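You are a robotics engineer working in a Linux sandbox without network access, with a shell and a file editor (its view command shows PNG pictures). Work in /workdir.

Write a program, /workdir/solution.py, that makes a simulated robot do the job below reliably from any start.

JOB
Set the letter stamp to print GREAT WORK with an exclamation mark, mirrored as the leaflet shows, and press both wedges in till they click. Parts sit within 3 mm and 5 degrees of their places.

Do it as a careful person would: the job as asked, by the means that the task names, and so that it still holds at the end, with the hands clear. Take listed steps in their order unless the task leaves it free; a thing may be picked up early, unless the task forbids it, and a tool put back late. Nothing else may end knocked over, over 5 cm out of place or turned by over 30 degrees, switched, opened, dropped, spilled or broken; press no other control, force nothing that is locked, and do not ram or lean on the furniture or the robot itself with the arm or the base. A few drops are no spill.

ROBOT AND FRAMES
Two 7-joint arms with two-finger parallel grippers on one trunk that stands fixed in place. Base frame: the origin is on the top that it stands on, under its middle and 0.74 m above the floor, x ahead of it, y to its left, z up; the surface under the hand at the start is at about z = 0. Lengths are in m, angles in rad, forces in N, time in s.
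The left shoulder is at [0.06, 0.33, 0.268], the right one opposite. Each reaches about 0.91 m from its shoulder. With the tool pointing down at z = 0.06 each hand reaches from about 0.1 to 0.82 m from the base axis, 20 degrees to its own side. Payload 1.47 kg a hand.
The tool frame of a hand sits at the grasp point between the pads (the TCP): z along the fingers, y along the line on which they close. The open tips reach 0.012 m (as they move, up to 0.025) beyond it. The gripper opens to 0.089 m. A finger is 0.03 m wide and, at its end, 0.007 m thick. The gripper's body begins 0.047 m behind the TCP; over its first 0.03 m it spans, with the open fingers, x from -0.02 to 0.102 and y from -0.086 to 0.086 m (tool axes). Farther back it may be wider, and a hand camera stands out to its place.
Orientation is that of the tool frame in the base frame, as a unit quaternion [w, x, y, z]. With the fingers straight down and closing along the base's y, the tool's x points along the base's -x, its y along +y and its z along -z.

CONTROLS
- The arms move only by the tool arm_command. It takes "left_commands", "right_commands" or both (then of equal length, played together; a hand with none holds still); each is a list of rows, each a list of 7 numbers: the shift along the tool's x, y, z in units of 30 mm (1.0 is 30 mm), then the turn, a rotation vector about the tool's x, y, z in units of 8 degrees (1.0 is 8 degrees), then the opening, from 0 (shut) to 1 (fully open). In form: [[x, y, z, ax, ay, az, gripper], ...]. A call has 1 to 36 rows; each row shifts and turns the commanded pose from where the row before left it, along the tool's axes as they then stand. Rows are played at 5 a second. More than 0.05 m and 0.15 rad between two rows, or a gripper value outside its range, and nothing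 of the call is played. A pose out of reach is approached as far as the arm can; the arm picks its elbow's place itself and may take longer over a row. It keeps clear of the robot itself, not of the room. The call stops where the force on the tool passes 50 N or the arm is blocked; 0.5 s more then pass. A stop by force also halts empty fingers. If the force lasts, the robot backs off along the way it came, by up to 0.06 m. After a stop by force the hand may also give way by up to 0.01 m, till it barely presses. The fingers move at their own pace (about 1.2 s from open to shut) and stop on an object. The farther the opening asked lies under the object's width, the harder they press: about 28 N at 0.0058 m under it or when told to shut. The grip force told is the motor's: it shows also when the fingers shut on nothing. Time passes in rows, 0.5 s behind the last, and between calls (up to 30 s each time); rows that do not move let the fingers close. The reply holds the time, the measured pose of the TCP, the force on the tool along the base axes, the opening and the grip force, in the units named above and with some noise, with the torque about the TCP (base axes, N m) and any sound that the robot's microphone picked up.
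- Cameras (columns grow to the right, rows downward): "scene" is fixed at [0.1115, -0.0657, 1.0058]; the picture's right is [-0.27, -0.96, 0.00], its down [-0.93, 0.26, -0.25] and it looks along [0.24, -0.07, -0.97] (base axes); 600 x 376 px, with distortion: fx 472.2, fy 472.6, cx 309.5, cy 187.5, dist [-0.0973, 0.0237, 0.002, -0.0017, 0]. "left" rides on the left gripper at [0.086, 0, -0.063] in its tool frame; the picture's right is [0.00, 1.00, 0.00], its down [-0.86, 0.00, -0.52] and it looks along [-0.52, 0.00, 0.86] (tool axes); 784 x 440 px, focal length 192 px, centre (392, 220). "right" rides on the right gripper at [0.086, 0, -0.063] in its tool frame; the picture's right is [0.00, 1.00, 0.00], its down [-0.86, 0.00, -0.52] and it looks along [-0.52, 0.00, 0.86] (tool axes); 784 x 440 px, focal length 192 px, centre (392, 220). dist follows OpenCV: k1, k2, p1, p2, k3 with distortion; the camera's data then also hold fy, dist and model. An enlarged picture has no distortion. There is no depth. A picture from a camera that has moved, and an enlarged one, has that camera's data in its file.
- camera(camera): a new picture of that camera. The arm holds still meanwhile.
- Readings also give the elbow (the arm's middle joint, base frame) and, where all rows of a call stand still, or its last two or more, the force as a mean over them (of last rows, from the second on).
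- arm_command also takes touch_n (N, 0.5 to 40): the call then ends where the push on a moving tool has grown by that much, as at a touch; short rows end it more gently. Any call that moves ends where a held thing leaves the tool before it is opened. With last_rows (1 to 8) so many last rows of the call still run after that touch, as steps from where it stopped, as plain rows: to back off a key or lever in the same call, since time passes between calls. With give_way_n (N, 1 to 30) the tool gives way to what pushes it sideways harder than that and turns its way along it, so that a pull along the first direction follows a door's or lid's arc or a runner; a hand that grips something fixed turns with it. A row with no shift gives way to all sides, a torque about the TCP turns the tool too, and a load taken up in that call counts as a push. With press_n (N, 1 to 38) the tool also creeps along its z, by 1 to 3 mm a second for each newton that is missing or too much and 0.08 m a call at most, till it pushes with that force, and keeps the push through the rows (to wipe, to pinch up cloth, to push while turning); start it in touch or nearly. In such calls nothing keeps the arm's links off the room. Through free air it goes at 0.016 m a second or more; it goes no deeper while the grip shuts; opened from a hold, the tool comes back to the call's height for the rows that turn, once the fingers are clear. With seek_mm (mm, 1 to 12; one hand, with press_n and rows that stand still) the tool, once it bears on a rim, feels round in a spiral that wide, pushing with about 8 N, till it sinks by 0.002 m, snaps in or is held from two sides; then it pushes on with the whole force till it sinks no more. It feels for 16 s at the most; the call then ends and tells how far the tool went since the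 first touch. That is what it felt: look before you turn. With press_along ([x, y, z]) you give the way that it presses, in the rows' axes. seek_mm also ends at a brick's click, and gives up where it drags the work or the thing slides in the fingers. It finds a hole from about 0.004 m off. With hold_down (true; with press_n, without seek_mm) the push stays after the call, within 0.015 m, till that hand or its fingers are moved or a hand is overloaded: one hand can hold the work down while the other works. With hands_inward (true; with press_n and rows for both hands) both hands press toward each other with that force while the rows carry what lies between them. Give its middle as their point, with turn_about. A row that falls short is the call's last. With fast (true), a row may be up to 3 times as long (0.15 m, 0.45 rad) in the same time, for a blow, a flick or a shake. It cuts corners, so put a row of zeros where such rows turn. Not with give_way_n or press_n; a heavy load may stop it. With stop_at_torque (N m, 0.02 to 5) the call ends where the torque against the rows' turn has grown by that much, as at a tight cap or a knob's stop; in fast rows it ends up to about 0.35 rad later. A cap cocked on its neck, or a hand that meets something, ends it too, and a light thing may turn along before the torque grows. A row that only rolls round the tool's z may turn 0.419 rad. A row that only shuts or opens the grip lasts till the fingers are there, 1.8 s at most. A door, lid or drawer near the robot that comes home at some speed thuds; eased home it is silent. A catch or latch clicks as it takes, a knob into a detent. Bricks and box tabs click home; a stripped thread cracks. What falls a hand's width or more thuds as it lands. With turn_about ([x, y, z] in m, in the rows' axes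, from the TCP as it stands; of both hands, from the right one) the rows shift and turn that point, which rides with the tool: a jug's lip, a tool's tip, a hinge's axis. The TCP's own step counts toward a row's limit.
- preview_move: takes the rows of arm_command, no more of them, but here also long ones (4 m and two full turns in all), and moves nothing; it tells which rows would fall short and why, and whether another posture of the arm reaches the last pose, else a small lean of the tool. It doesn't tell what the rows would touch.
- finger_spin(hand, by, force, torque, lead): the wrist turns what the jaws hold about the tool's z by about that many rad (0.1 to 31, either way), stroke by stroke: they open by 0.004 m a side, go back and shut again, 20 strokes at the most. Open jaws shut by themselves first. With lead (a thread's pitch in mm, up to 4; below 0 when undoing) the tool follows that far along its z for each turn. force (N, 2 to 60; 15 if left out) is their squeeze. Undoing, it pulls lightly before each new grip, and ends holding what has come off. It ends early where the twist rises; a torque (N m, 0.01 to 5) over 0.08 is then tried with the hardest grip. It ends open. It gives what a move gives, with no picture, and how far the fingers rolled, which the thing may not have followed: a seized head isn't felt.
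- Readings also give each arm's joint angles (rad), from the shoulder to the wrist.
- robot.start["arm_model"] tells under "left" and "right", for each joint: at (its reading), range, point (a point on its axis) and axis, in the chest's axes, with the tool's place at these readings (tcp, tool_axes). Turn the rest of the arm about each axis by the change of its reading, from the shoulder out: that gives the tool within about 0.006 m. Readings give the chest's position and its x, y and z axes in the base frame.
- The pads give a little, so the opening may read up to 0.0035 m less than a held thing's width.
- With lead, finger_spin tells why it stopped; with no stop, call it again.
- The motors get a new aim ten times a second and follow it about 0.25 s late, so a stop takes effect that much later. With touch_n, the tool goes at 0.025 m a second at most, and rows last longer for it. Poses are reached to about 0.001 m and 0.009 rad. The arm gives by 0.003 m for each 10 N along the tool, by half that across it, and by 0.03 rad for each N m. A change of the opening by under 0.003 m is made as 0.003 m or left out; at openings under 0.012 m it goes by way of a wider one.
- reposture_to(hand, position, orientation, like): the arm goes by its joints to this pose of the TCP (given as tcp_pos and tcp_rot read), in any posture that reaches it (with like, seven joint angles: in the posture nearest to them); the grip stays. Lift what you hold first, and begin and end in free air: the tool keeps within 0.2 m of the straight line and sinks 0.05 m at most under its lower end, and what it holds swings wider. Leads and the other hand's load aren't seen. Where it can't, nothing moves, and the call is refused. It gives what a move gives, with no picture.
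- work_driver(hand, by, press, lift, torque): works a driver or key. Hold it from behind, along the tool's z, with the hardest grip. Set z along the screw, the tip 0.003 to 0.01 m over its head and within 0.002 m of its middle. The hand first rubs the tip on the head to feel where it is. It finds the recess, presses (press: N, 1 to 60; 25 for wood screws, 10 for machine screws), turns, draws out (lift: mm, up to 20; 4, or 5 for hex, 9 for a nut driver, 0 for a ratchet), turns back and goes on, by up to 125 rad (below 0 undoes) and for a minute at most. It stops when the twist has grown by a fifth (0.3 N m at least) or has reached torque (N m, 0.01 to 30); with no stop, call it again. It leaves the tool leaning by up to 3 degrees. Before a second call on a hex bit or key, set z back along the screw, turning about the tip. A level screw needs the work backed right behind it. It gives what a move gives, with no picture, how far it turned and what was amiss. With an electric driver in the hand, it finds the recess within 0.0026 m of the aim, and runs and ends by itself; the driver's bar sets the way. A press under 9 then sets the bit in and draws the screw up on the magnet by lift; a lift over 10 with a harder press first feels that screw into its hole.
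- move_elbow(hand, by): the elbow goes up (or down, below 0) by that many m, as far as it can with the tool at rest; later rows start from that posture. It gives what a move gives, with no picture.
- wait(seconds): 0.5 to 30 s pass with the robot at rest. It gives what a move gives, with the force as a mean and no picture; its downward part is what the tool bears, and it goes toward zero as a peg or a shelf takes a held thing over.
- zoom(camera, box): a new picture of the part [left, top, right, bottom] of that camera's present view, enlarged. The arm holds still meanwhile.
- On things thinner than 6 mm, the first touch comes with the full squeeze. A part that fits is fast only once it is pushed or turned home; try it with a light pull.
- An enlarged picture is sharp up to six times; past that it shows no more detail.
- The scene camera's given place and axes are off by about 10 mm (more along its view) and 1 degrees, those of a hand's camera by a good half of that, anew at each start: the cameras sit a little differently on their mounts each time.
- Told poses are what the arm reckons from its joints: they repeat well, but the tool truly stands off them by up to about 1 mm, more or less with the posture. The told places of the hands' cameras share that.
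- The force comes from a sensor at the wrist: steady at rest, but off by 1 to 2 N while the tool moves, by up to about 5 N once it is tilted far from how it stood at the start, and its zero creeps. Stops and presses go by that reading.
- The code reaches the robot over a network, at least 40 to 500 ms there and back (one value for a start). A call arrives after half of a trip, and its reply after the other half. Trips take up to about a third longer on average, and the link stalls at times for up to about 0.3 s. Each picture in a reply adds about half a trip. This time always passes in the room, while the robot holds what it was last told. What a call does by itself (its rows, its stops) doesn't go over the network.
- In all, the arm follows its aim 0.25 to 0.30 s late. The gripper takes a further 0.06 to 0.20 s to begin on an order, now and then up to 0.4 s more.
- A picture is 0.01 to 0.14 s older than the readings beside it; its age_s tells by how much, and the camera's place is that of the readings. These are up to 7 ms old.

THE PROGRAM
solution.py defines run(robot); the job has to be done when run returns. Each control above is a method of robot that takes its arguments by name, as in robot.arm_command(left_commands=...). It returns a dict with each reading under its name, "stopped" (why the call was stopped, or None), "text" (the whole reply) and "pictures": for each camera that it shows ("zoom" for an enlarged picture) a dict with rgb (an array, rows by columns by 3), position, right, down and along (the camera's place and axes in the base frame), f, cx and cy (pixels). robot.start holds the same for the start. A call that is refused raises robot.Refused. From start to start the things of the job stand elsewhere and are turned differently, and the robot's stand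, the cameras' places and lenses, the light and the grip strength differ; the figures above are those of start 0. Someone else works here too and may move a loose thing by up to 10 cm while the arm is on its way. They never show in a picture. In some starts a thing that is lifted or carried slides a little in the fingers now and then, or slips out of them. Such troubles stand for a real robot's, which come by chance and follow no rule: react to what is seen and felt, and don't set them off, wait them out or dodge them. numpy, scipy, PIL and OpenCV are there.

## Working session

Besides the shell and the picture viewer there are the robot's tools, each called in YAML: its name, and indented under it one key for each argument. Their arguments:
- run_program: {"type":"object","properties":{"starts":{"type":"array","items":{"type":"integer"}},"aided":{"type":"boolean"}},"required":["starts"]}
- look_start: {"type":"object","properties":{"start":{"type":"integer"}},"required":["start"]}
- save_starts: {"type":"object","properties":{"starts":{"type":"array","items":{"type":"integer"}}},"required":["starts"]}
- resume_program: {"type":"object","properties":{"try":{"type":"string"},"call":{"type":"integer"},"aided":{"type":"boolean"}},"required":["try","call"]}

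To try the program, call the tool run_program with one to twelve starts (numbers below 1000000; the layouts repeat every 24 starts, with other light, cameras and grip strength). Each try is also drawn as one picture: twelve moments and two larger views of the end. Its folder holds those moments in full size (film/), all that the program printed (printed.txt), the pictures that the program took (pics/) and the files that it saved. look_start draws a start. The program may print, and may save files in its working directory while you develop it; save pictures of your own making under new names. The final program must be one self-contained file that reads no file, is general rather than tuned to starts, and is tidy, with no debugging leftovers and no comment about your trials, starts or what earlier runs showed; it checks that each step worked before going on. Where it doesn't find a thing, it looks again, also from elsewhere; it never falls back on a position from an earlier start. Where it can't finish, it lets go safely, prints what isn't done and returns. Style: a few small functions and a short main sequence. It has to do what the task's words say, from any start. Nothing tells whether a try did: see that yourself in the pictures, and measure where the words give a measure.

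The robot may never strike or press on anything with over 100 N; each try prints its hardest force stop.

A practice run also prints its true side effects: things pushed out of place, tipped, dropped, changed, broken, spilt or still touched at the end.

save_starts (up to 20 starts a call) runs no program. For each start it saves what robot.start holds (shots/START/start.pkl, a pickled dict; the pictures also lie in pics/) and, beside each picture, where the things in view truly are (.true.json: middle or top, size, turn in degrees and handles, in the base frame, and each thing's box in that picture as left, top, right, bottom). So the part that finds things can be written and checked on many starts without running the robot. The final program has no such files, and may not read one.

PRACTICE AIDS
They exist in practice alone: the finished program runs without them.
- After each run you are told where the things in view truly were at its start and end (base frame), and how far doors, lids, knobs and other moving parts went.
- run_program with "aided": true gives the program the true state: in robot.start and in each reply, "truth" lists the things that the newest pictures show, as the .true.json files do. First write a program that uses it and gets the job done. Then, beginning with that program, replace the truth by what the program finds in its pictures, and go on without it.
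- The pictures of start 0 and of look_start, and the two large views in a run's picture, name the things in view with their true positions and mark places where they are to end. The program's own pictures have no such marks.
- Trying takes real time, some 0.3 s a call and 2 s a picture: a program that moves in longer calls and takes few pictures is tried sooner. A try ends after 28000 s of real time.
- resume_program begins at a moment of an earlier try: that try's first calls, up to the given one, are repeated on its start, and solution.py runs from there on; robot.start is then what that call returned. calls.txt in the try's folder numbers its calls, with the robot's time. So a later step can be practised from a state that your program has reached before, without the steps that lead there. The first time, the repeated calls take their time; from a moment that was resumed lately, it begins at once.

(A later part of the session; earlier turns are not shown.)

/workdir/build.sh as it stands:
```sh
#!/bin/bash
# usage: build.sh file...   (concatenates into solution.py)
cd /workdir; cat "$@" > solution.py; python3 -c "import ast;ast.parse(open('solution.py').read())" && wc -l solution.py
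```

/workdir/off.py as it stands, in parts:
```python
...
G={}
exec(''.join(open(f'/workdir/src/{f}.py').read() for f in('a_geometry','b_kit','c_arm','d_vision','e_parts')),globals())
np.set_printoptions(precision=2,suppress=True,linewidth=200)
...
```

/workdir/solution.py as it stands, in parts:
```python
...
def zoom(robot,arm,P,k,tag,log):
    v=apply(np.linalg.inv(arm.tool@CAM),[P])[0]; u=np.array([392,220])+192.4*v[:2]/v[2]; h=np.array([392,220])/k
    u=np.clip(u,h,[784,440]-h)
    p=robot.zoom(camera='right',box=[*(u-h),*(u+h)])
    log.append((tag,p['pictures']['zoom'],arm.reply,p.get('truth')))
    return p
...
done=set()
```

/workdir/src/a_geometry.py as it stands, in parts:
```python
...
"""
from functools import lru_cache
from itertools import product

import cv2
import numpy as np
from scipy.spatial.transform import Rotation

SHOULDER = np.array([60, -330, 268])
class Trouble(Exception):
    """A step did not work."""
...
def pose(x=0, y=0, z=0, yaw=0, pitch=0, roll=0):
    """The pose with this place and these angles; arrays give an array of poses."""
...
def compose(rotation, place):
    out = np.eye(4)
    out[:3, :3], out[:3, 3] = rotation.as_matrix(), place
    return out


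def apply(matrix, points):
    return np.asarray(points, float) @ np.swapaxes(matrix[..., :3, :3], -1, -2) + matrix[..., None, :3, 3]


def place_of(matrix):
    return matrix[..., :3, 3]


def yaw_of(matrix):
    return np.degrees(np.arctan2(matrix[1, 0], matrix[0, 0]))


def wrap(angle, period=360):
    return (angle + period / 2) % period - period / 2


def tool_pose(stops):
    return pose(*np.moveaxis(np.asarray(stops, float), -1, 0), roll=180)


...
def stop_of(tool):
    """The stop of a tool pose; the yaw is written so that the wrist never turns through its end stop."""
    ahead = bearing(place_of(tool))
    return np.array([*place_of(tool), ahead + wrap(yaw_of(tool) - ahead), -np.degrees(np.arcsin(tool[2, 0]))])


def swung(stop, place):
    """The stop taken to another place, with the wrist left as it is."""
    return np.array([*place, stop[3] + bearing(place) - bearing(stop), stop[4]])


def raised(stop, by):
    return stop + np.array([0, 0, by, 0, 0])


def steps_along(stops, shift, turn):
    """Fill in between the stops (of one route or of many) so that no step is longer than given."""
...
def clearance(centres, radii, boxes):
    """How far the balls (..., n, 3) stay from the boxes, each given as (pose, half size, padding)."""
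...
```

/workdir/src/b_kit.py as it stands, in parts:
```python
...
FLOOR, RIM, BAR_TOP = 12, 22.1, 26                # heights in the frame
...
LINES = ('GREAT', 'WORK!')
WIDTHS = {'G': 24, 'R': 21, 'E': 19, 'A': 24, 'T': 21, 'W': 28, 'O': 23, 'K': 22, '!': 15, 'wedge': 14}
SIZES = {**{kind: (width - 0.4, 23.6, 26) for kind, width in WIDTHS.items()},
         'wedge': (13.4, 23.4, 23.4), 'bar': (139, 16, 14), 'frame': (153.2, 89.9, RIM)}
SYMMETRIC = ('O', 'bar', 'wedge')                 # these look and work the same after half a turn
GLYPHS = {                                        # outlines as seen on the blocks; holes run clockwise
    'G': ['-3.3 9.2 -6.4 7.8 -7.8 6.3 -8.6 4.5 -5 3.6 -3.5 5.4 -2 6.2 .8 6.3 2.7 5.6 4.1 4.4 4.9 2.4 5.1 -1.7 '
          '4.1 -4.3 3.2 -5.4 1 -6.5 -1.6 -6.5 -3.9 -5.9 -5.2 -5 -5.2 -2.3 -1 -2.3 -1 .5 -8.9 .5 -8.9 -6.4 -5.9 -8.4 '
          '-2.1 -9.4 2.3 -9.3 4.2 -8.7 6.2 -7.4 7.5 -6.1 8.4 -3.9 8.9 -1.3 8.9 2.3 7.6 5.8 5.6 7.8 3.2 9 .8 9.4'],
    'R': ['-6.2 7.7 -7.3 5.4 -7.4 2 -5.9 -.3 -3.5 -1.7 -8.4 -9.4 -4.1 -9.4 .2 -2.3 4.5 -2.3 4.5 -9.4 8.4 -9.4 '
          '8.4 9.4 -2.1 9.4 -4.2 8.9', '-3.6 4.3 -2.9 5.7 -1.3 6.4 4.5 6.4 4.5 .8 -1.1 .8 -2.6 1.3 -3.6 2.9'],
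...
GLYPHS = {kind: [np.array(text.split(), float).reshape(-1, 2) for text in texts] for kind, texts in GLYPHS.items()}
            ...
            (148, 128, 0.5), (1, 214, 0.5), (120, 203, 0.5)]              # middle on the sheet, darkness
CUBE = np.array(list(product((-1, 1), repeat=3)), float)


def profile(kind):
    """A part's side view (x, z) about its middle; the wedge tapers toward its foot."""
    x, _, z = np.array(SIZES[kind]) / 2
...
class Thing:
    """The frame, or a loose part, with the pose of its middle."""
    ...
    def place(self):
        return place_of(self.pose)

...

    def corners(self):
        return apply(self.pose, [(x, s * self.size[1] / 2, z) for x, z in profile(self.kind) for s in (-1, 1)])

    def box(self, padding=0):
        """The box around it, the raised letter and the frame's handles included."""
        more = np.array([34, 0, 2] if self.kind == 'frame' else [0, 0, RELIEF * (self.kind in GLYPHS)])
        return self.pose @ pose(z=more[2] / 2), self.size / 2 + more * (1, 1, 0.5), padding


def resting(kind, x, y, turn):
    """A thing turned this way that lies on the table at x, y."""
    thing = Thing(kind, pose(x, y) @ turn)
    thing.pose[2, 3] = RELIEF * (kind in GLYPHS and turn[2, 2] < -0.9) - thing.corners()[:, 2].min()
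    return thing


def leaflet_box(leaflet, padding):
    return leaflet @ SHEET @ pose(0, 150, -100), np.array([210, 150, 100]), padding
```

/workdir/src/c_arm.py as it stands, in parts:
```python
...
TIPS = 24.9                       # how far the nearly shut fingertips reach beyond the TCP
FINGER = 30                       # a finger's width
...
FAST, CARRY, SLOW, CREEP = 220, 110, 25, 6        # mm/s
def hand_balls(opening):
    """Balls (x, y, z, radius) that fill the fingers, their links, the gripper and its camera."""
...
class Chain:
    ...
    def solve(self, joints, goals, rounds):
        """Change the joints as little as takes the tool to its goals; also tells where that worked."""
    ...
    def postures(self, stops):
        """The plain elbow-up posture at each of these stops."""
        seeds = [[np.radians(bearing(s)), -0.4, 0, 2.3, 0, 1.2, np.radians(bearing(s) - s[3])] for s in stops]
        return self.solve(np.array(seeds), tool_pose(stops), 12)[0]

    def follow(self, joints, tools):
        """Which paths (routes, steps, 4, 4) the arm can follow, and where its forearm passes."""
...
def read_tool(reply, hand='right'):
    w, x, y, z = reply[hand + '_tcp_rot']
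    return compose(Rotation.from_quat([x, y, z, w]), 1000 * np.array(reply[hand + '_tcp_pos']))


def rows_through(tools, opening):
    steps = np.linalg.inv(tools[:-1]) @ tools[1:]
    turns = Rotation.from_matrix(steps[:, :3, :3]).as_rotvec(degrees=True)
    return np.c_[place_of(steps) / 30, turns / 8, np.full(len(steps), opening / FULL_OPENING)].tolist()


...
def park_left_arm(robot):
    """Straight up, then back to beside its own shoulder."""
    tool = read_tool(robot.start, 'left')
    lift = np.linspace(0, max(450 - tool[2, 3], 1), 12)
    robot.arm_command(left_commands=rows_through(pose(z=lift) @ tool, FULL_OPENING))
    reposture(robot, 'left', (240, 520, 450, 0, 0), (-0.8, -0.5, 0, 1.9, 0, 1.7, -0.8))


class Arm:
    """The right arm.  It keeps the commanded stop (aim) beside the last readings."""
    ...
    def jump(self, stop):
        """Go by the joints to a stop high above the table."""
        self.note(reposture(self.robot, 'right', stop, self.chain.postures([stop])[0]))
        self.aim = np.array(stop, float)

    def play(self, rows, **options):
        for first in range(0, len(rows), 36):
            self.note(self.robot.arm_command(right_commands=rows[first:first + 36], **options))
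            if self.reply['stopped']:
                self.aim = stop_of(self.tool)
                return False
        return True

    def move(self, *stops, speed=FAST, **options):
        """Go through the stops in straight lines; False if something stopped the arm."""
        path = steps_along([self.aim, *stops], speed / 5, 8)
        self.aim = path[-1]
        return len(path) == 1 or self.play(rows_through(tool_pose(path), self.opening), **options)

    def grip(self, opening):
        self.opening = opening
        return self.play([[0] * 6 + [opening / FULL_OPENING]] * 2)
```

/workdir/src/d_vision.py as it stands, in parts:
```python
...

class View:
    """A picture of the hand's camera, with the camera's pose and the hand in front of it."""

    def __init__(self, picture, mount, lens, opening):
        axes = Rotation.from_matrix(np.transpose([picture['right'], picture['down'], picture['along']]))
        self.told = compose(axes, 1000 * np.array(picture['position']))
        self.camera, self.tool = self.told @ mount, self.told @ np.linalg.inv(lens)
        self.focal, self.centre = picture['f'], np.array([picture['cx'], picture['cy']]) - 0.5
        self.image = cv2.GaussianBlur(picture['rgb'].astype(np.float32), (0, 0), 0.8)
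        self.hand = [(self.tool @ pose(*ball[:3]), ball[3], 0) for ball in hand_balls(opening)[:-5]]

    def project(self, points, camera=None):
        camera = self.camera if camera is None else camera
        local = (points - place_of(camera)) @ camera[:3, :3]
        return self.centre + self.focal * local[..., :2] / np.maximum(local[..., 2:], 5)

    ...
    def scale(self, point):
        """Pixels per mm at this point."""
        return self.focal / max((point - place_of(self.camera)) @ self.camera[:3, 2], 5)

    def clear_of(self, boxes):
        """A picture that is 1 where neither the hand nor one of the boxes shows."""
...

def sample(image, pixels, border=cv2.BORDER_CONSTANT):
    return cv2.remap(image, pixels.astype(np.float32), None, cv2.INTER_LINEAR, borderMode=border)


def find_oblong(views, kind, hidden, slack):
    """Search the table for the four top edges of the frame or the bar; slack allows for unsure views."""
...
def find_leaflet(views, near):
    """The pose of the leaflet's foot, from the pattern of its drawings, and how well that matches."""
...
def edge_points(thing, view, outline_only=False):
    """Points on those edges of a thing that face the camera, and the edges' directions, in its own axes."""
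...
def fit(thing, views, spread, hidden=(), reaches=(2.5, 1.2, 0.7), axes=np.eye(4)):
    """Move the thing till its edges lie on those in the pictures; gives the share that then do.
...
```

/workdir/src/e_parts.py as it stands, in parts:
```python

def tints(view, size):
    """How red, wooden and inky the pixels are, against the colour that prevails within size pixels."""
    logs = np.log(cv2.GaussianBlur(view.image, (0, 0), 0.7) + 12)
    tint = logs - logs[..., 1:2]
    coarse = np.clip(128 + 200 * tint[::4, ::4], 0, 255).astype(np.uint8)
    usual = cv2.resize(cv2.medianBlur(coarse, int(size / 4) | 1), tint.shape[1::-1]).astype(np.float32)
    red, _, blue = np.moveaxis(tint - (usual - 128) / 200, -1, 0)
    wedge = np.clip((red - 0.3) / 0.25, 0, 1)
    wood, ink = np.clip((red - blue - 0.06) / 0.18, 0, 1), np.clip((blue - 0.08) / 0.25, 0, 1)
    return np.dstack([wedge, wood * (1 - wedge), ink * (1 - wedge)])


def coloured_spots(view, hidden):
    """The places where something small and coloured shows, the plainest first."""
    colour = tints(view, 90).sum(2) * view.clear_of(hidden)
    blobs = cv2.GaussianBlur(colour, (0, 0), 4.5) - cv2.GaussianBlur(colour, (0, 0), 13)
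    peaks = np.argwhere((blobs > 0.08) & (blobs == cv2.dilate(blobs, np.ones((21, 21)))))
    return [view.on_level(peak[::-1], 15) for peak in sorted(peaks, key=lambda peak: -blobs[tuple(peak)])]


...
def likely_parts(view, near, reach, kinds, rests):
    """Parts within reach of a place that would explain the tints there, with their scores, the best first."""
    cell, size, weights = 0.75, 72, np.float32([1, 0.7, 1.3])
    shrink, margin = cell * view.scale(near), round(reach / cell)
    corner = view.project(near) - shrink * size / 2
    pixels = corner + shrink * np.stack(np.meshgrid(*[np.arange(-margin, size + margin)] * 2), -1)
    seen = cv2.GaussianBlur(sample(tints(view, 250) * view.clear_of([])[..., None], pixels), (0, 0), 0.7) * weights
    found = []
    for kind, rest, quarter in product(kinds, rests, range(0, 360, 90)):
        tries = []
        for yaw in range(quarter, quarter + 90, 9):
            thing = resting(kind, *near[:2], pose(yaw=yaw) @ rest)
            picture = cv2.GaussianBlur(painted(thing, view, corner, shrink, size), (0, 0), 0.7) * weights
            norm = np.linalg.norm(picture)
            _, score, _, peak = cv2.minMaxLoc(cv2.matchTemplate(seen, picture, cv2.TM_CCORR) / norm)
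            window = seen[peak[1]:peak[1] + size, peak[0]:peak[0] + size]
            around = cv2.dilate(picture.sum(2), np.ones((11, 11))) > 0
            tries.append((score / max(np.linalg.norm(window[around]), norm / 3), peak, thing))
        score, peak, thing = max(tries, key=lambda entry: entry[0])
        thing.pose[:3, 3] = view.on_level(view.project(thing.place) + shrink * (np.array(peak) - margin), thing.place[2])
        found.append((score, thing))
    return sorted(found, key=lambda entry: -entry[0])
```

View /workdir/v/m1.png

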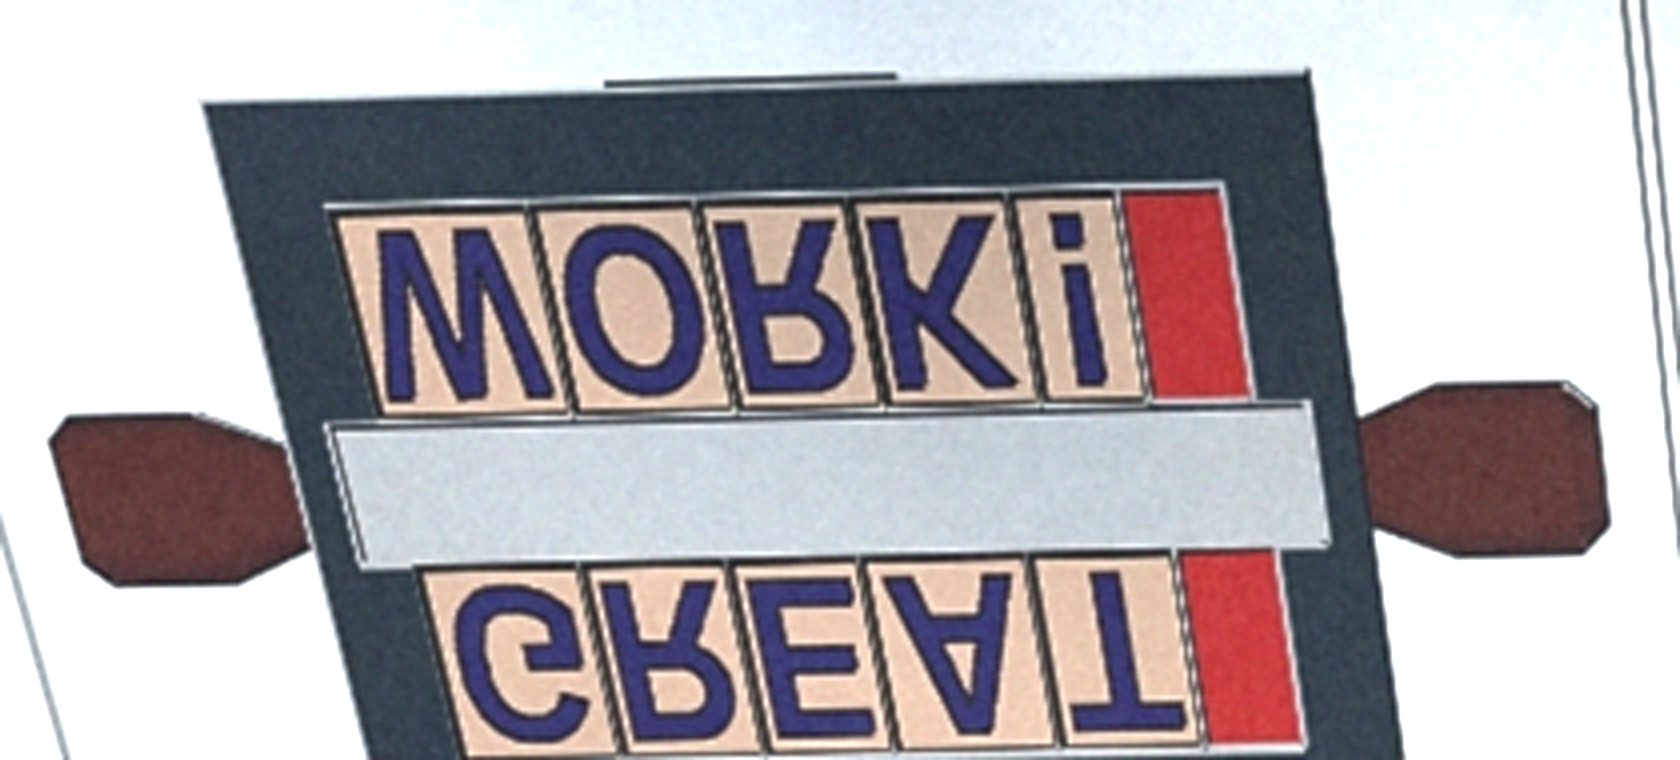

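```bash
cd /workdir && python3 - <<'EOF'
s=open('src/b_kit.py').read()
s=s.replace("'bar': (139, 16, 14)","'bar': (138.6, 15.5, 13.8)")
s=s.replace('''CUBE = np.array(list(product((-1, 1), repeat=3)), float)
''','''CUBE = np.array(list(product((-1, 1), repeat=3)), float)
UPRIGHT = [pose()]
TOPPLED = [pose(pitch=90), pose(pitch=-90), pose(roll=90), pose(roll=-90), pose(roll=180)]
WEDGE_RESTS = [pose(), pose(pitch=90), pose(roll=90), pose(roll=180)]
''')
s+='''

def assembly():
    """The parts in the leaflet's order, each at its place in the frame's axes."""
    def seated(kind, x, y):
        return Thing(kind, pose(x, y, FLOOR + (SIZES[kind][2] - RIM) / 2))

    letters, wedges = [], []
    for line, y in zip(LINES, (20.6, -20.6)):
        kinds = [*line, 'wedge']
        room = np.array([WIDTHS[kind] + 0.4 for kind in kinds])
        *blocks, wedge = map(seated, kinds, room.sum() / 2 - np.cumsum(room) + room / 2, [y] * len(kinds))
        letters, wedges = letters + blocks, wedges + [wedge]
    return [seated('bar', 0, 0), *letters, *wedges]
'''
s=s.replace('''    def corners(self):''','''    def moved(self, by):
        return Thing(self.kind, by @ self.pose)

    def turned_like(self, other):
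        """The same thing, with its axes turned half round if that changes nothing and suits the other pose."""
        flip = self.kind in SYMMETRIC and np.trace(self.pose[:3, :2].T @ other[:3, :2]) < 0
        return Thing(self.kind, self.pose @ pose(yaw=180 * flip))

    def corners(self):''')
open('src/b_kit.py','w').write(s)

s=open('src/a_geometry.py').read()
s=s.replace('''def wrap(angle''','''def apart(first, second):
    """The distance and the angle between two poses."""
    step = inv(first) @ second
    return np.linalg.norm(place_of(step)), np.degrees(Rotation.from_matrix(step[:3, :3]).magnitude())


def wrap(angle''').replace("import numpy as np\n","import numpy as np\nfrom numpy.linalg import inv\n")
open('src/a_geometry.py','w').write(s)
for f in ('c_arm','d_vision'):
    s=open(f'src/{f}.py').read().replace('np.linalg.inv(','inv(')
    open(f'src/{f}.py','w').write(s)

s=open('src/c_arm.py').read()
s=s.replace('''        """The plain elbow-up posture at each of these stops."""''','''        """The plain elbow-up posture at each of these stops, and where there is one."""''')
s=s.replace("return self.solve(np.array(seeds), tool_pose(stops), 12)[0]","return self.solve(np.array(seeds), tool_pose(stops), 12)")
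s=s.replace("self.chain.postures([stop])[0]))","self.chain.postures([stop])[0][0]))")
s=s.replace('''    def grip(self''','''    def can_follow(self, route):
        rows = rows_through(tool_pose(steps_along([self.aim, *route], 150, 30)), self.opening)
        return not rows or 'fall short' not in self.robot.preview_move(right_commands=rows[:36])['text']

    def grip(self''')
open('src/c_arm.py','w').write(s)

s=open('src/d_vision.py').read()
s=s.replace('''class View:''','''def told_pose(picture):
    axes = Rotation.from_matrix(np.transpose([picture['right'], picture['down'], picture['along']]))
    return compose(axes, 1000 * np.array(picture['position']))


class View:''')
s=s.replace('''        axes = Rotation.from_matrix(np.transpose([picture['right'], picture['down'], picture['along']]))
        self.told = compose(axes, 1000 * np.array(picture['position']))
''','''        self.told = told_pose(picture)
''')
s=s.replace('''def sample(image''','''class Eye:
    """The right hand's camera.  lens is its told pose on the tool, mount the way that it truly sits off that."""

    def __init__(self, arm):
        picture = arm.robot.start['pictures']['right']
        self.arm, self.lens, self.mount = arm, inv(arm.tool) @ told_pose(picture), np.eye(4)
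        self.focal, self.size = picture['f'], np.array(picture['rgb'].shape[1::-1])

    def facing(self, target, yaw, pitch, distance):
        """The stop from which the camera looks at the target."""
        camera = tool_pose([0, 0, 0, yaw, pitch]) @ self.lens
        return stop_of(tool_pose([*target - distance * camera[:3, 2] - place_of(camera), yaw, pitch]))

    def enlarge(self, pixel, zoom):
        half = self.size / 2 / zoom
        pixel = np.clip(pixel, half + 0.01, self.size - half - 0.01)
        picture = self.arm.robot.zoom(camera='right', box=[*pixel - half, *pixel + half])['pictures']['zoom']
        return View(picture, self.mount, self.lens, self.arm.width)

    def look(self, target, zoom):
        local = apply(inv(self.arm.tool @ self.lens @ self.mount), [target])[0]
        return self.enlarge(self.size / 2 + self.focal * local[:2] / max(local[2], 5), zoom)

    def overlook(self):
        """A wide picture of what lies in front of the fingers."""
        return self.enlarge(self.size * (0.5, 0.335), 5 / 3)


def sample(image''')
open('src/d_vision.py','w').write(s)

s=open('src/e_parts.py').read()
s=s.replace("tints(view, 250)","tints(view, 90 * view.scale(near))")
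s+='''

def recognise(view, near, reach, kinds, rests):
    """The part that lies on the table within reach of a place, or None."""
    likely = [entry for entry in likely_parts(view, near, reach, kinds, rests)[:6] if entry[0] > 0.87]
    rated = [(score, fit(thing, [view], ON_TABLE), thing) for score, thing in likely]
    _, support, thing = max(rated, key=lambda entry: entry[0] + entry[1] / 4, default=(0, 0, None))
    return thing if support > 0.35 else None


def best_fit(thing, starts, views, spread, **options):
    """Fit the thing from each of several poses; gives the best result and its support."""
    things = [Thing(thing.kind, start) for start in starts]
    supports = [fit(trial, views, spread, **options) for trial in things]
    return things[np.argmax(supports)], max(supports)
'''
s=s.replace('''

def tints(''','''

ON_TABLE = (3, 3, 0, 6, 0, 0)


def tints(''',1)
open('src/e_parts.py','w').write(s)
EOF
cat > src/f_plan.py <<'EOF'


# ---------------------------------------------------------------------------------------- planning

HOME = np.array([320, -150, 280])
ROBOT = [(pose(*SHOULDER[:2], 150), np.array([1, 1, 150]), 72),           # the right arm's column
         (pose(-40, 0, 150), np.array([1, 1, 150]), 58),                  # the trunk and its bracket
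         (pose(-20, 0, 200), np.array([55, 40, 130]), 8)]


def leeway(tools, balls, boxes):
    """How far the hand stays from the boxes, and all of it but the fingers from the table."""
    centres, bulky = apply(tools, balls[:, :3]), balls[:, 3] > 10
    return np.minimum(clearance(centres, balls[:, 3], boxes), (centres[..., 2] - balls[:, 3])[..., bulky].min(-1) - 4)


def ways(start, goal, rise):
    """Routes to a goal by way of the stop above it: the straight one, and two along lanes in front of the robot."""
    above = raised(goal, rise)
    level = max(start[2], above[2])
    yield [start, (2 * start + above) / 3, (start + 2 * above) / 3, above, goal]
    for lane in (345, 400):
        yield [start, swung(start, (lane, start[1], level)), swung(above, (lane, goal[1], level)), above, goal]


def plan(arm, goals, costs, rise, balls, boxes):
    """The number of the cheapest goal that the arm reaches with room to spare, and the route; or None."""
    goals = np.array(goals).reshape(-1, 5)
    if not len(goals):
        return None
    room = leeway(tool_pose(goals), balls, boxes)
    costs = costs - np.minimum(room, 6)
    order = [k for k in np.argsort(costs) if room[k] > 0]
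    order = np.array(order)[arm.chain.postures(goals[order])[1]] if order else []
    least = min(leeway(tool_pose(arm.aim), balls, boxes) - 1, 0)
    for first in range(0, min(len(order), 96), 12):
        numbers = np.repeat(order[first:first + 12], 3)
        routes = np.array([way for k in numbers[::3] for way in ways(arm.aim, goals[k], rise)])
        tools = tool_pose(steps_along(routes, 15, 6))
        able, forearms = arm.chain.follow(np.tile(arm.joints, (len(routes), 1)), tools)
        room = leeway(tools, balls, boxes)
        able &= (room.min(1) > least) & (clearance(forearms, 50, boxes[len(ROBOT):]) > 0)
        length = np.linalg.norm(np.diff(routes[..., :3], axis=1), axis=2).sum(1)
        total = costs[numbers] + length / 200 - np.minimum(room, 25).mean(1) / 2
        for k in np.argsort(total):
            if able[k] and arm.can_follow(routes[k, 1:]):
                return numbers[k], routes[k, 1:]
    return None


def grip_stop(part, yaw, pitch, shift, level):
    """The fingertips' middle lies shift toward the camera from the part's middle, their low corner at level."""
    x, y, _ = apply(pose(*part.place, yaw), [(shift, 0, 0)])[0]
    z = level + FINGER / 2 * abs(np.sin(np.radians(pitch)))
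    return stop_of(tool_pose([x, y, z, yaw, pitch]) @ pose(z=-TIPS))


def setting_grips(part):
    """Grips that can take an upright part into the frame: above the bar, and clear of its neighbour."""
    shift, level = (0, 3) if part.kind == 'bar' else ((FINGER - part.size[0]) / 2 + 1, 15.7)
    return [grip_stop(part, yaw_of(part.pose) + turn, 0, sign * shift, level)
            for turn, sign in ((0, -1), (180, 1)) if part.upright]


def landings(held):
    """The ways to stand a held part on the table: how upright it then is, and the tool's pitch and height."""
    found = []
    for down in np.r_[held.pose[:3, :3].T, -held.pose[:3, :3].T]:
        pitch, height = np.arctan2(down[0], down[2]), (held.corners() @ down).max()
        fingers = TIPS * np.cos(pitch) + FINGER / 2 * abs(np.sin(pitch))
        if abs(down[1]) < 0.5 and -75 < np.degrees(pitch) < 42 and height > fingers + 0.5:
            found.append((round(-held.pose[:3, 2] @ down), np.degrees(pitch), height))
    return sorted(found, reverse=True)


def pad_area(held):
    """How many square mm of a held part's side lie on a finger."""
    spots = apply(held.pose, np.stack(np.meshgrid(*[np.linspace(-0.45, 0.45, 10)] * 3), -1).reshape(-1, 3) * held.size)
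    side = held.size.prod() / held.size[np.abs(held.pose[1, :3]).argmax()]
    return side * ((np.abs(spots[:, 0]) < FINGER / 2) & (spots[:, 2] < TIPS)).mean()


def fetching_grips(part, axis):
    """Grips across this axis of a part that can take it to a better place, or stand it up; with their costs."""
    heading, level = np.degrees(np.arctan2(*part.pose[1::-1, axis])), part.corners()[:, 2].min() + 2
    for side, pitch in product((-90, 90), (0, 12, -12, 22, -22, 35, -35, -45, -68)):
        options = []
        for shift in range(-12, 13, 2):
            stop = grip_stop(part, heading + side, pitch, shift, level)
            held = part.moved(inv(tool_pose(stop)))
            options += [(abs(pitch) / 6 - 30 * upright - min(pad_area(held), 300) / 20 + abs(shift) / 10, stop)
                        for upright, _, _ in landings(held)[:1] if pad_area(held) > 60]
        yield from sorted(options, key=lambda option: option[0])[:1]


def load_balls(held):
    """Balls along the edges of a held part."""
    corners = held.corners()
    points = np.concatenate([held.place + share * (corners - held.place) for share in (0.35, 0.7, 1)])
    return np.c_[points, np.full(len(points), 1)]
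EOF
cat > src/g_bench.py <<'EOF'


# --------------------------------------------------------------------------------------- the bench

OUTLOOKS = [(330, -180, 0, -28), (250, -190, 170, -22), (320, -40, 90, -25), (330, -310, -90, -25)]
FRAME_SPREAD = (1.5, 1.5, 0.3, 0.7, 0, 0)


class Bench:
    """What is known of the table: the frame and the parts set in it, the leaflet and the loose parts."""

    def __init__(self, robot):
        self.arm = Arm(robot)
        self.eye = Eye(self.arm)
        self.frame = self.leaflet = self.held = None
        self.loose, self.wanted, self.seated = [], assembly(), []

    def fixed_boxes(self):
        """The robot, the leaflet, and the end of the table where other work stands."""
        side = self.frame.place[1] + 390
        return [*ROBOT, leaflet_box(self.leaflet, 15), (pose(580, side + 400, 70), np.array([400, 400, 70]), 0)]

    def frame_boxes(self):
        return [self.frame.box(1.5), *(part.moved(self.frame.pose).box(1) for part in self.seated)]

    def boxes(self, but=None):
        return [*self.fixed_boxes(), *(part.box(1.5) for part in self.loose if part is not but), *self.frame_boxes()]

    def missing(self):
        return list((Counter(slot.kind for slot in self.wanted) - Counter(part.kind for part in self.loose)).elements())

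    def go(self, stops):
        """Take the empty hand to the first of the stops that it can reach."""
        choice = plan(self.arm, stops, 10 * np.arange(len(stops)), 0, hand_balls(self.arm.opening), self.boxes())
        return choice is not None and self.arm.move(*choice[1])

    def go_home(self):
        """Up to above the table's middle, and into the plain posture."""
        home = stop_of(tool_pose([*HOME, np.clip(swung(self.arm.aim, HOME)[3], -100, 150), 0]))
        if self.arm.aim[2] < HOME[2] - 1 and not self.go([home]):
            self.arm.move(raised(self.arm.aim, HOME[2] - self.arm.aim[2]), speed=CARRY)
        self.arm.jump(home)

    def outlooks(self, turn):
        """Wide pictures of the table from high above, one side after the other."""
        for x, y, yaw, pitch in OUTLOOKS:
            stop = self.eye.facing(np.array([x, y, 0]), yaw + turn, pitch, 400)
            if self.arm.chain.postures([stop])[1][0]:
                self.arm.jump(stop)
                yield self.eye.overlook()

    def views_around(self, target, distance, zoom):
        """Pictures of a place from each side that the hand can get to."""
        for side in (-90, 0, 90, 170):
            if self.go([self.eye.facing(target, side + turn, pitch, distance + back)
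                        for back, turn, pitch in product((0, 60), (0, -25, 25), (0, -15, 12, -30))]):
                yield self.eye.look(target, zoom)

    def find_frame(self):
        """Find the frame and the leaflet, and with the frame's edges the camera's true place on the hand."""
        chance = np.random.default_rng(0)
        for turn in (0, 30, -30):
            far = list(islice(self.outlooks(turn), 2 if turn == 0 else 4))
            self.frame, _ = find_oblong(far, 'frame', [], 7)
            self.leaflet, _ = find_leaflet(far, self.frame.pose @ pose(0, 185, -RIM / 2))
            views, results = far + list(self.views_around(self.frame.place, 200, 2)), []
            for mount in self.eye.mount @ pose(*chance.normal(size=(6, 6)) * np.c_[[5, 5, 9, 0.5, 0.5, 0.5]]):
                frame = self.frame.moved(np.eye(4))
                for view in views:
                    view.camera = view.told @ mount
                support = fit(frame, views, (10, 10, 0.5, 2, 0, 0, 7, 7, 12, 0.6, 0.6, 0.6),
                              reaches=(20, 14, 10, 6, 4, 2.5, 2.5, 2.5, 1.5, 1.5, 1, 0.7))
                results.append((support, frame, inv(views[0].told) @ views[0].camera))
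            support, frame, mount = max(results, key=lambda result: result[0])
            self.go_home()
            if support > 0.47:
                self.frame, self.eye.mount = frame, mount
                return
        raise Trouble('the frame was not found')

    def could_hold_a_part(self, spot):
        return spot[0] > -60 and -380 < spot[1] - self.frame.place[1] < 390 and np.hypot(*(spot - self.arm.aim[:3])[:2]) < 480

    def identify(self, spot, reach, zoom):
        """Look closely at a place on the table and tell which part lies there."""
        view = self.eye.look(spot, zoom)
        red = sample(tints(view, 90 * view.scale(spot)), view.project(spot)[None, None])[0, 0, 0] > 0.5
        if red:
            return recognise(view, spot, reach, ['wedge'], WEDGE_RESTS)
        return recognise(view, spot, reach, GLYPHS, UPRIGHT)

    def survey(self, turn):
        """Look the table over and note the loose parts that are not known yet."""
        views = []
        for view in self.outlooks(turn):
            views.append(view)
            hidden = [leaflet_box(self.leaflet, 0), *self.frame_boxes()]
            for spot in filter(self.could_hold_a_part, coloured_spots(view, hidden)):
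                if self.missing() and all(np.hypot(*(spot - part.place)[:2]) > 20 for part in self.loose):
                    part = self.identify(spot, 18, 6)
                    if part and all(np.hypot(*(part.place - other.place)[:2]) > 12 for other in self.loose):
                        self.loose.append(part)
        self.leaflet, _ = find_leaflet(views, self.leaflet)
        if 'bar' in self.missing():
            bar, score = find_oblong(views, 'bar', [leaflet_box(self.leaflet, 2), self.frame.box(3)], 3)
            self.loose += [bar] * int(score > 0.04)

    def find(self, kind):
        """The handiest loose part of this kind; looks for it, from more and more sides, if none is known."""
        for turn in (0, 35, -35, None):
            parts = [part for part in self.loose if part.kind == kind]
            if parts:
                return max(parts, key=lambda part: part.upright - np.linalg.norm(part.place - self.frame.place) / 1000)
            if turn is not None:
                self.loose = self.loose if turn == 0 else []
                self.go_home()
                self.survey(turn)
        raise Trouble(f'no {kind} was found')
EOF
cat > src/h_handle.py <<'EOF'


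# ---------------------------------------------------------------------------------------- handling

HOVER = 50                        # the height above a grip from which the hand looks, and at which it carries
PLAY = 14                         # how much wider than a part the fingers open


def look_again(bench, part):
    """See from above the grip how the part lies now, and note that."""
    if part.kind == 'bar':
        starts = part.pose @ pose(*np.transpose(list(product((-5, 0, 5), (-16, -8, 0, 8, 16)))))
        seen, support = best_fit(part, starts, [bench.eye.look(part.place, 1.7)], (4, 4, 0, 3, 0, 0),
                                 hidden=bench.frame_boxes(), reaches=(5, 3, 2.5, 1.2, 0.7))
        seen = seen if support > 0.4 else None
    else:
        seen = bench.identify(part.place, 18, 4)
    bench.loose.remove(part)
    if seen is None:
        raise Trouble(f'the {part.kind} is not where it was')
    bench.loose.append(seen.turned_like(part.pose))
    return bench.loose[-1]


def pick(bench, part, width, route):
    """Go along the route, grip the part and lift it."""
    arm = bench.arm
    arm.opening = width + PLAY
    if not arm.move(*route[:-1]):
        raise Trouble(f'the way to the {part.kind} was blocked')
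    seen = look_again(bench, part)
    distance, angle = apart(part.pose, seen.pose)
    if seen.kind != part.kind or distance > 6 or angle > 8:
        raise Trouble(f'the {part.kind} lies otherwise than expected')
    grip = stop_of(seen.pose @ inv(part.pose) @ tool_pose(route[-1]))
    bench.loose.remove(seen)
    if not (arm.move(raised(grip, 32), speed=CARRY) and arm.move(grip, speed=SLOW, touch_n=8)):
        arm.move(raised(grip, HOVER), speed=CARRY)
        raise Trouble(f'the fingers met something beside the {part.kind}')
    arm.grip(0)
    if not -4.5 < arm.width - width < 2.5:
        arm.grip(width + PLAY)
        arm.move(raised(grip, HOVER), speed=CARRY)
        raise Trouble(f'the fingers did not close on the {part.kind}')
    bench.held = seen.moved(inv(arm.tool))
    bench.held.pose[1, 3] = 0
    carry(bench, raised(grip, HOVER))


def carry(bench, *stops, speed=CARRY, **options):
    """Move with the held part; False if it was stopped by a touch."""
    width = bench.arm.width
    arrived = bench.arm.move(*stops, speed=speed, **options)
    if not arrived:
        bench.arm.grip(0)
    if bench.arm.width < width - 3:
        kind, bench.held = bench.held.kind, None
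        raise Trouble(f'the {kind} slipped out')
    return arrived


def check_hold(bench):
    """See how the part sits in the fingers; gives the picture."""
    held = bench.held
    view = bench.eye.look(apply(bench.arm.tool, [held.place])[0], 1.5 if held.kind == 'bar' else 4)
    slides = [pose(x, 0, z, pitch=turn) for x, z, turn in product((0, -4, 4), (0, 4, 8), (0, -12, 12))]
    for tried in (slides[:1], slides):
        starts = [view.tool @ pose(*held.place) @ slide @ pose(*-held.place) @ held.pose for slide in tried]
        seen, support = best_fit(held, starts, [view], (2, 0.4, 2, 0.7, 4, 0.5), axes=view.tool, reaches=(3, 2, 1.2, 0.7))
        if support > 0.5:
            break
    if support > 0.35:
        bench.held = seen.moved(inv(view.tool))
    return view


def let_go(bench, play):
    """Open the fingers and lift them off the part."""
    arm, part = bench.arm, bench.held.moved(bench.arm.tool)
    arm.grip(arm.width + 2 + play)
    bench.held = None
    arm.move(raised(arm.aim, HOVER), speed=CARRY)
    return part


def free_spots(bench, radius):
    """Places on the table with room around them that the hand can reach from any side."""
    spots = np.array(list(product(range(180, 480, 30), bench.frame.place[1] + np.arange(-300, 360, 30), [15])))
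    reach = np.linalg.norm((spots - SHOULDER)[:, :2], axis=1)
    return spots[(clearance(spots[:, None], radius, bench.boxes()) > 0) & (reach > 340) & (reach < 620)]


def put_down(bench):
    """Stand the held part on a free spot, as upright as the grip allows."""
    check_hold(bench)
    arm, held = bench.arm, bench.held
    goals, costs = [], []
    for (upright, pitch, height), spot in product(landings(held), free_spots(bench, held.size.max() / 2 + 32)):
        for yaw in range(-180, 180, 30):
            tool = tool_pose([0, 0, height, yaw, pitch])
            goals.append(stop_of(pose(*(spot - place_of(tool @ held.pose))[:2]) @ tool))
            way = np.linalg.norm(spot - arm.aim[:3]) + np.linalg.norm(spot - bench.frame.place)
            costs.append(way / 60 + abs(goals[-1][3] - arm.aim[3]) / 90 - 30 * upright)
    balls = np.r_[hand_balls(arm.width + PLAY), load_balls(held)]
    choice = plan(arm, goals, np.array(costs), HOVER + 10, balls, bench.boxes())
    if choice is None or not carry(bench, *choice[1][:-1]):
        raise Trouble(f'the {held.kind} could not be taken to a free place')
    goal = choice[1][-1]
    carry(bench, raised(goal, 14), speed=2 * SLOW)
    carry(bench, raised(goal, 0.2), speed=2 * CREEP, touch_n=4)
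    part = let_go(bench, PLAY)
    square = Rotation.from_matrix(part.pose[:3, :3])
    down = part.pose[:3, np.abs(part.pose[2, :3]).argmax()]
    level, _ = Rotation.align_vectors([(0, 0, np.sign(down[2]))], [down])
    bench.loose.append(resting(part.kind, *part.place[:2], compose(level * square, (0, 0, 0))))


def fetch(bench, part):
    """Take a part that lies awkwardly to a free spot, and stand it up if that can be done."""
    options = [(cost, stop, part.size[axis]) for axis in range(3) if abs(part.pose[2, axis]) < 0.5 and part.size[axis] < 40
               for cost, stop in fetching_grips(part, axis)]
    costs, stops, widths = zip(*options)
    choice = plan(bench.arm, stops, np.array(costs), HOVER, hand_balls(max(widths) + PLAY), bench.boxes(but=part))
    if choice is None:
        raise Trouble(f'the {part.kind} is out of reach')
    pick(bench, part, widths[choice[0]], choice[1])
    put_down(bench)


def check_frame(bench):
    """See where the frame stands now."""
    view = bench.eye.look(bench.frame.place, 1.6)
    hidden = [part.moved(bench.frame.pose).box(1.5) for part in bench.seated]
    hidden += [bench.held.moved(view.tool).box(2)] if bench.held else []
    frame, support = best_fit(bench.frame, [bench.frame.pose], [view], FRAME_SPREAD, hidden=hidden)
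    if support < 0.3:
        raise Trouble('the frame is not where it was')
    bench.frame = frame


def stop_at(bench, slot, x, y, z, yaw=0):
    """The stop that holds the part this far off its place in the frame."""
    held = bench.held
    tool = bench.frame.pose @ slot.pose @ pose(x, y, z, yaw) @ inv(held.pose)
    return stop_of(tool)


def above_place(bench, slot):
    return (inv(bench.frame.pose @ slot.pose) @ bench.arm.tool @ bench.held.pose)[2, 3]


def lower_block(bench, slot):
    """Down past the bar with room to spare, over against it, down into the line and along to the place."""
    out, gap = np.sign(slot.place[1]), 0 if slot.kind == 'wedge' else -2.5
    carry(bench, stop_at(bench, slot, gap, 1.3 * out, 18), speed=2 * SLOW)
    entry = [(1.3, 12), (-0.5, 12), (-0.5, 7), (0, 1.2)]
    carry(bench, *(stop_at(bench, slot, gap, y * out, z) for y, z in entry), speed=CREEP, touch_n=8)
    if above_place(bench, slot) > (8 if slot.kind == 'wedge' else 3):
        return False
    if gap:
        carry(bench, stop_at(bench, slot, 0, 0, max(above_place(bench, slot), 0.8)), speed=CREEP, touch_n=5)
    return True


def lower_bar(bench, slot):
    carry(bench, stop_at(bench, slot, 0, 0, 14), speed=2 * SLOW)
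    carry(bench, stop_at(bench, slot, 0, 0, 0.8), speed=CREEP, touch_n=5)
    if above_place(bench, slot) > 3:
        bench.arm.play([[0] * 7] * 2, press_n=8, seek_mm=2)
        bench.arm.aim = stop_of(bench.arm.tool)
    return above_place(bench, slot) < 3


def set_in_frame(bench, slot):
    """Carry the held part to its place, lower it in and let go."""
    arm, held = bench.arm, bench.held
    turns = (0, 180) if held.kind == 'bar' else (0,)
    balls = np.r_[hand_balls(arm.width), load_balls(held)]
    boxes = [*bench.fixed_boxes(), *(part.box(1.5) for part in bench.loose)]
    choice = plan(arm, [stop_at(bench, slot, 0, 0, 0, turn) for turn in turns], 0, HOVER - FLOOR, balls, boxes)
    if choice is None or not carry(bench, *choice[1][:-1]):
        raise Trouble(f'the {held.kind} could not be taken to the frame')
    held.pose = held.pose @ pose(yaw=turns[choice[0]])
    for _ in range(4):
        check_hold(bench)
        check_frame(bench)
        if (lower_bar if held.kind == 'bar' else lower_block)(bench, slot):
            let_go(bench, 6)
            return
        carry(bench, raised(arm.aim, HOVER - FLOOR - above_place(bench, slot)), speed=SLOW)
    raise Trouble(f'the {held.kind} does not go into its place')


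def press_wedge(bench, slot):
    """Press on the wedge with the shut fingertips till it clicks."""
    arm, top = bench.arm, slot.moved(bench.frame.pose)
    yaw = arm.aim[3] + wrap(yaw_of(top.pose) - arm.aim[3], 180)
    shift = -np.cos(np.radians(yaw - yaw_of(top.pose))) * (FINGER / 2 - 4)
    stop = grip_stop(top, yaw, 0, shift, FLOOR + slot.size[2])
    arm.grip(0)
    arm.move(raised(stop, 16), speed=CARRY)
    arm.move(raised(stop, -14), speed=CREEP, touch_n=38)
    heard = 'click' in arm.reply['text']
    arm.move(raised(stop, HOVER), speed=SLOW)
    return heard


def install(bench, slot):
    """Find the part for this place and set it there; a step that fails is begun anew."""
    for _ in range(8):
        try:
            part = bench.find(slot.kind)
            bench.go_home()
            choice = plan(bench.arm, setting_grips(part), 0, HOVER, hand_balls(part.size[1] + PLAY), bench.boxes(but=part))
            if choice is None:
                fetch(bench, part)
                continue
            pick(bench, part, part.size[1], choice[1])
            set_in_frame(bench, slot)
            bench.wanted.remove(slot)
            bench.seated.append(slot)
            if slot.kind == 'wedge':
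                print('click', press_wedge(bench, slot))
            return
        except Trouble as trouble:
            print(f'Trying again: {trouble}.')
            if bench.held:
                put_down(bench)
    raise Trouble(f'the {slot.kind} could not be set')


def run(robot):
    bench = Bench(robot)
    try:
        park_left_arm(robot)
        bench.arm.move(raised(bench.arm.aim, max(360 - bench.arm.aim[2], 0)))
        bench.find_frame()
        for slot in list(bench.wanted):
            install(bench, slot)
    except Trouble as trouble:
        print(f'Stopped: {trouble}.')
    bench.go_home()
EOF
sed -i 's/^from functools import lru_cache/from collections import Counter\nfrom functools import lru_cache/; s/^from itertools import product/from itertools import islice, product/' src/a_geometry.py
cat > src/x_debug.py <<'EOF'


# ---- development only
import pickle as _pk, time as _tm, traceback as _tb, sys as _sys
_LOG = open('log.txt', 'w'); _N = [0]; _T = [0.0]; _B = []; _TRUTH = {}
np.set_printoptions(precision=2, suppress=True, linewidth=220)
def _log(*a):
    print(f'[{_N[0]} t{_T[0]:.0f}]', *a, file=_LOG, flush=True)
def _six(T):
    return np.r_[T[:3, 3], Rotation.from_matrix(T[:3, :3]).as_euler('ZYX', degrees=True)]
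class _Spy:
    def __init__(s, r): s.r, s.start, s.Refused = r, r.start, r.Refused
    def __getattr__(s, name):
        def call(**k):
            _N[0] += 1
            try: rep = getattr(s.r, name)(**k)
            except Exception as e:
                _log('REFUSED', name, e); raise
            if 'right_tcp_pos' in rep:
                _T[0] = rep['t']
                o = {a: b for a, b in k.items() if not a.endswith('commands') and a not in ('position', 'orientation', 'like')}
                snd = [l for l in rep['text'].split('\n') if any(w in l.lower() for w in ('click', 'sound', 'thud', 'heard', 'seek', 'felt', 'short'))]
                _log('  ', name[:4], len(k.get('right_commands', [])), o or '', stop_of(read_tool(rep)), 'w%.1f' % (1000 * rep['right_width']), 'F', np.array(rep['right_contact_force']), 'M', np.array(rep['right_moment']), rep['stopped'] or '', *snd)
            elif name == 'preview_move' and 'fall short' in rep['text']: _log('  preview', rep['text'][:300].replace('\n', ' '))
            if rep.get('truth'): _TRUTH['now'] = rep['truth']
            return rep
        return call
def _near_truth(thing):
    ts = [t for t in _TRUTH.get('now', []) if (t['name'] == 'letter frame') == (thing.kind == 'frame')]
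    if not ts: return ''
    t = min(ts, key=lambda t: np.linalg.norm(1000 * np.array(t['centre']) - thing.place))
    return f"TRUE {t['name']} {1000 * np.array(t['centre'])} yaw {t['yaw']} tilt {t.get('tilt')}"
def _draw(view, things, tag, hidden=()):
    im = np.clip(view.image * 200 / np.percentile(view.image, 97), 0, 255).astype(np.uint8)
    m = view.clear_of(hidden); im[m < .5] = (im[m < .5] * 0.8 + np.array([0, 0, 35])).astype(np.uint8)
    for t in things:
        for q in view.project(apply(t.pose, edge_points(t, view)[0])): cv2.circle(im, (int(round(q[0])), int(round(q[1]))), 1, (0, 255, 0), -1)
    cv2.imwrite(f'o{_N[0]:04d}_{tag}.jpg', im[:, :, ::-1], [1, 85])
def _wrap(name, after):
    f = globals()[name]
    def g(*a, **k):
        t0 = _tm.process_time(); r = f(*a, **k); after(r, _tm.process_time() - t0, *a, **k); return r
    globals()[name] = g
def _bf(r, dt, thing, starts, views, spread, hidden=(), **k):
    _log('best_fit', thing.kind, len(starts), _six(r[0].pose), 'moved', _six(inv(starts[0]) @ r[0].pose), 'q%.2f' % r[1], _near_truth(r[0]))
    _draw(views[0], [r[0]], 'fit' + thing.kind.replace('!', 'X'), hidden)
def _rc(r, dt, view, near, *a, **k):
    _log('recognise', near, r and (r.kind, _six(r.pose)), _near_truth(r) if r else '')
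    _draw(view, [r] if r else [], 'rec')
_wrap('best_fit', _bf); _wrap('recognise', _rc)
_wrap('likely_parts', lambda r, dt, *a, **k: _log('  likely', [(t.kind, round(float(s), 2)) for s, t in r[:3]]))
_wrap('plan', lambda r, dt, arm, goals, *a, **k: _log('plan', len(goals), '%.1fs' % dt, None if r is None else r[1][-1], '' if r is None else r[1][0][:2]))
_wrap('find_oblong', lambda r, dt, *a, **k: _log('oblong', r[0].kind, _six(r[0].pose), '%.3f' % r[1]))
_wrap('find_leaflet', lambda r, dt, *a, **k: _log('leaflet', _six(r[0]), '%.2f' % r[1]))
def _enter(name):
    f = globals()[name]
    def g(bench, *a, **k):
        _B[:] = [bench]
        _log('>>', name, *[x.kind for x in a if isinstance(x, Thing)])
        if name == 'install':
            _pk.dump(dict(mount=bench.eye.mount, frame=bench.frame.pose, leaflet=bench.leaflet, loose=[(p.kind, p.pose) for p in bench.loose], done=len(bench.seated), n=_N[0]), open(f'state{len(bench.seated):02d}.pkl', 'wb'))
            if not bench.seated: _log('mount', _six(bench.eye.mount), 'frame', _six(bench.frame.pose))
        try: return f(bench, *a, **k)
        except Trouble as e:
            _log('TROUBLE in', name, e); raise
    globals()[name] = g
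for _n in ('install', 'pick', 'fetch', 'put_down', 'set_in_frame', 'press_wedge'): _enter(_n)
_run = run
def run(robot):
    t0 = _tm.time()
    try: _run(_Spy(robot))
    except Exception:
        _log(_tb.format_exc()); print(_tb.format_exc()[-600:])
    print('calls', _N[0], 't', _T[0], 'real', round(_tm.time() - t0))
EOF
cat > mk.sh <<'EOF'
#!/bin/bash
cd /workdir; ./build.sh src/[a-h]_*.py "$@"
EOF
chmod +x mk.sh; ./mk.sh src/x_debug.py; python3 -m pyflakes solution.py 2>/dev/null | head
```

```text
1172 solution.py
```

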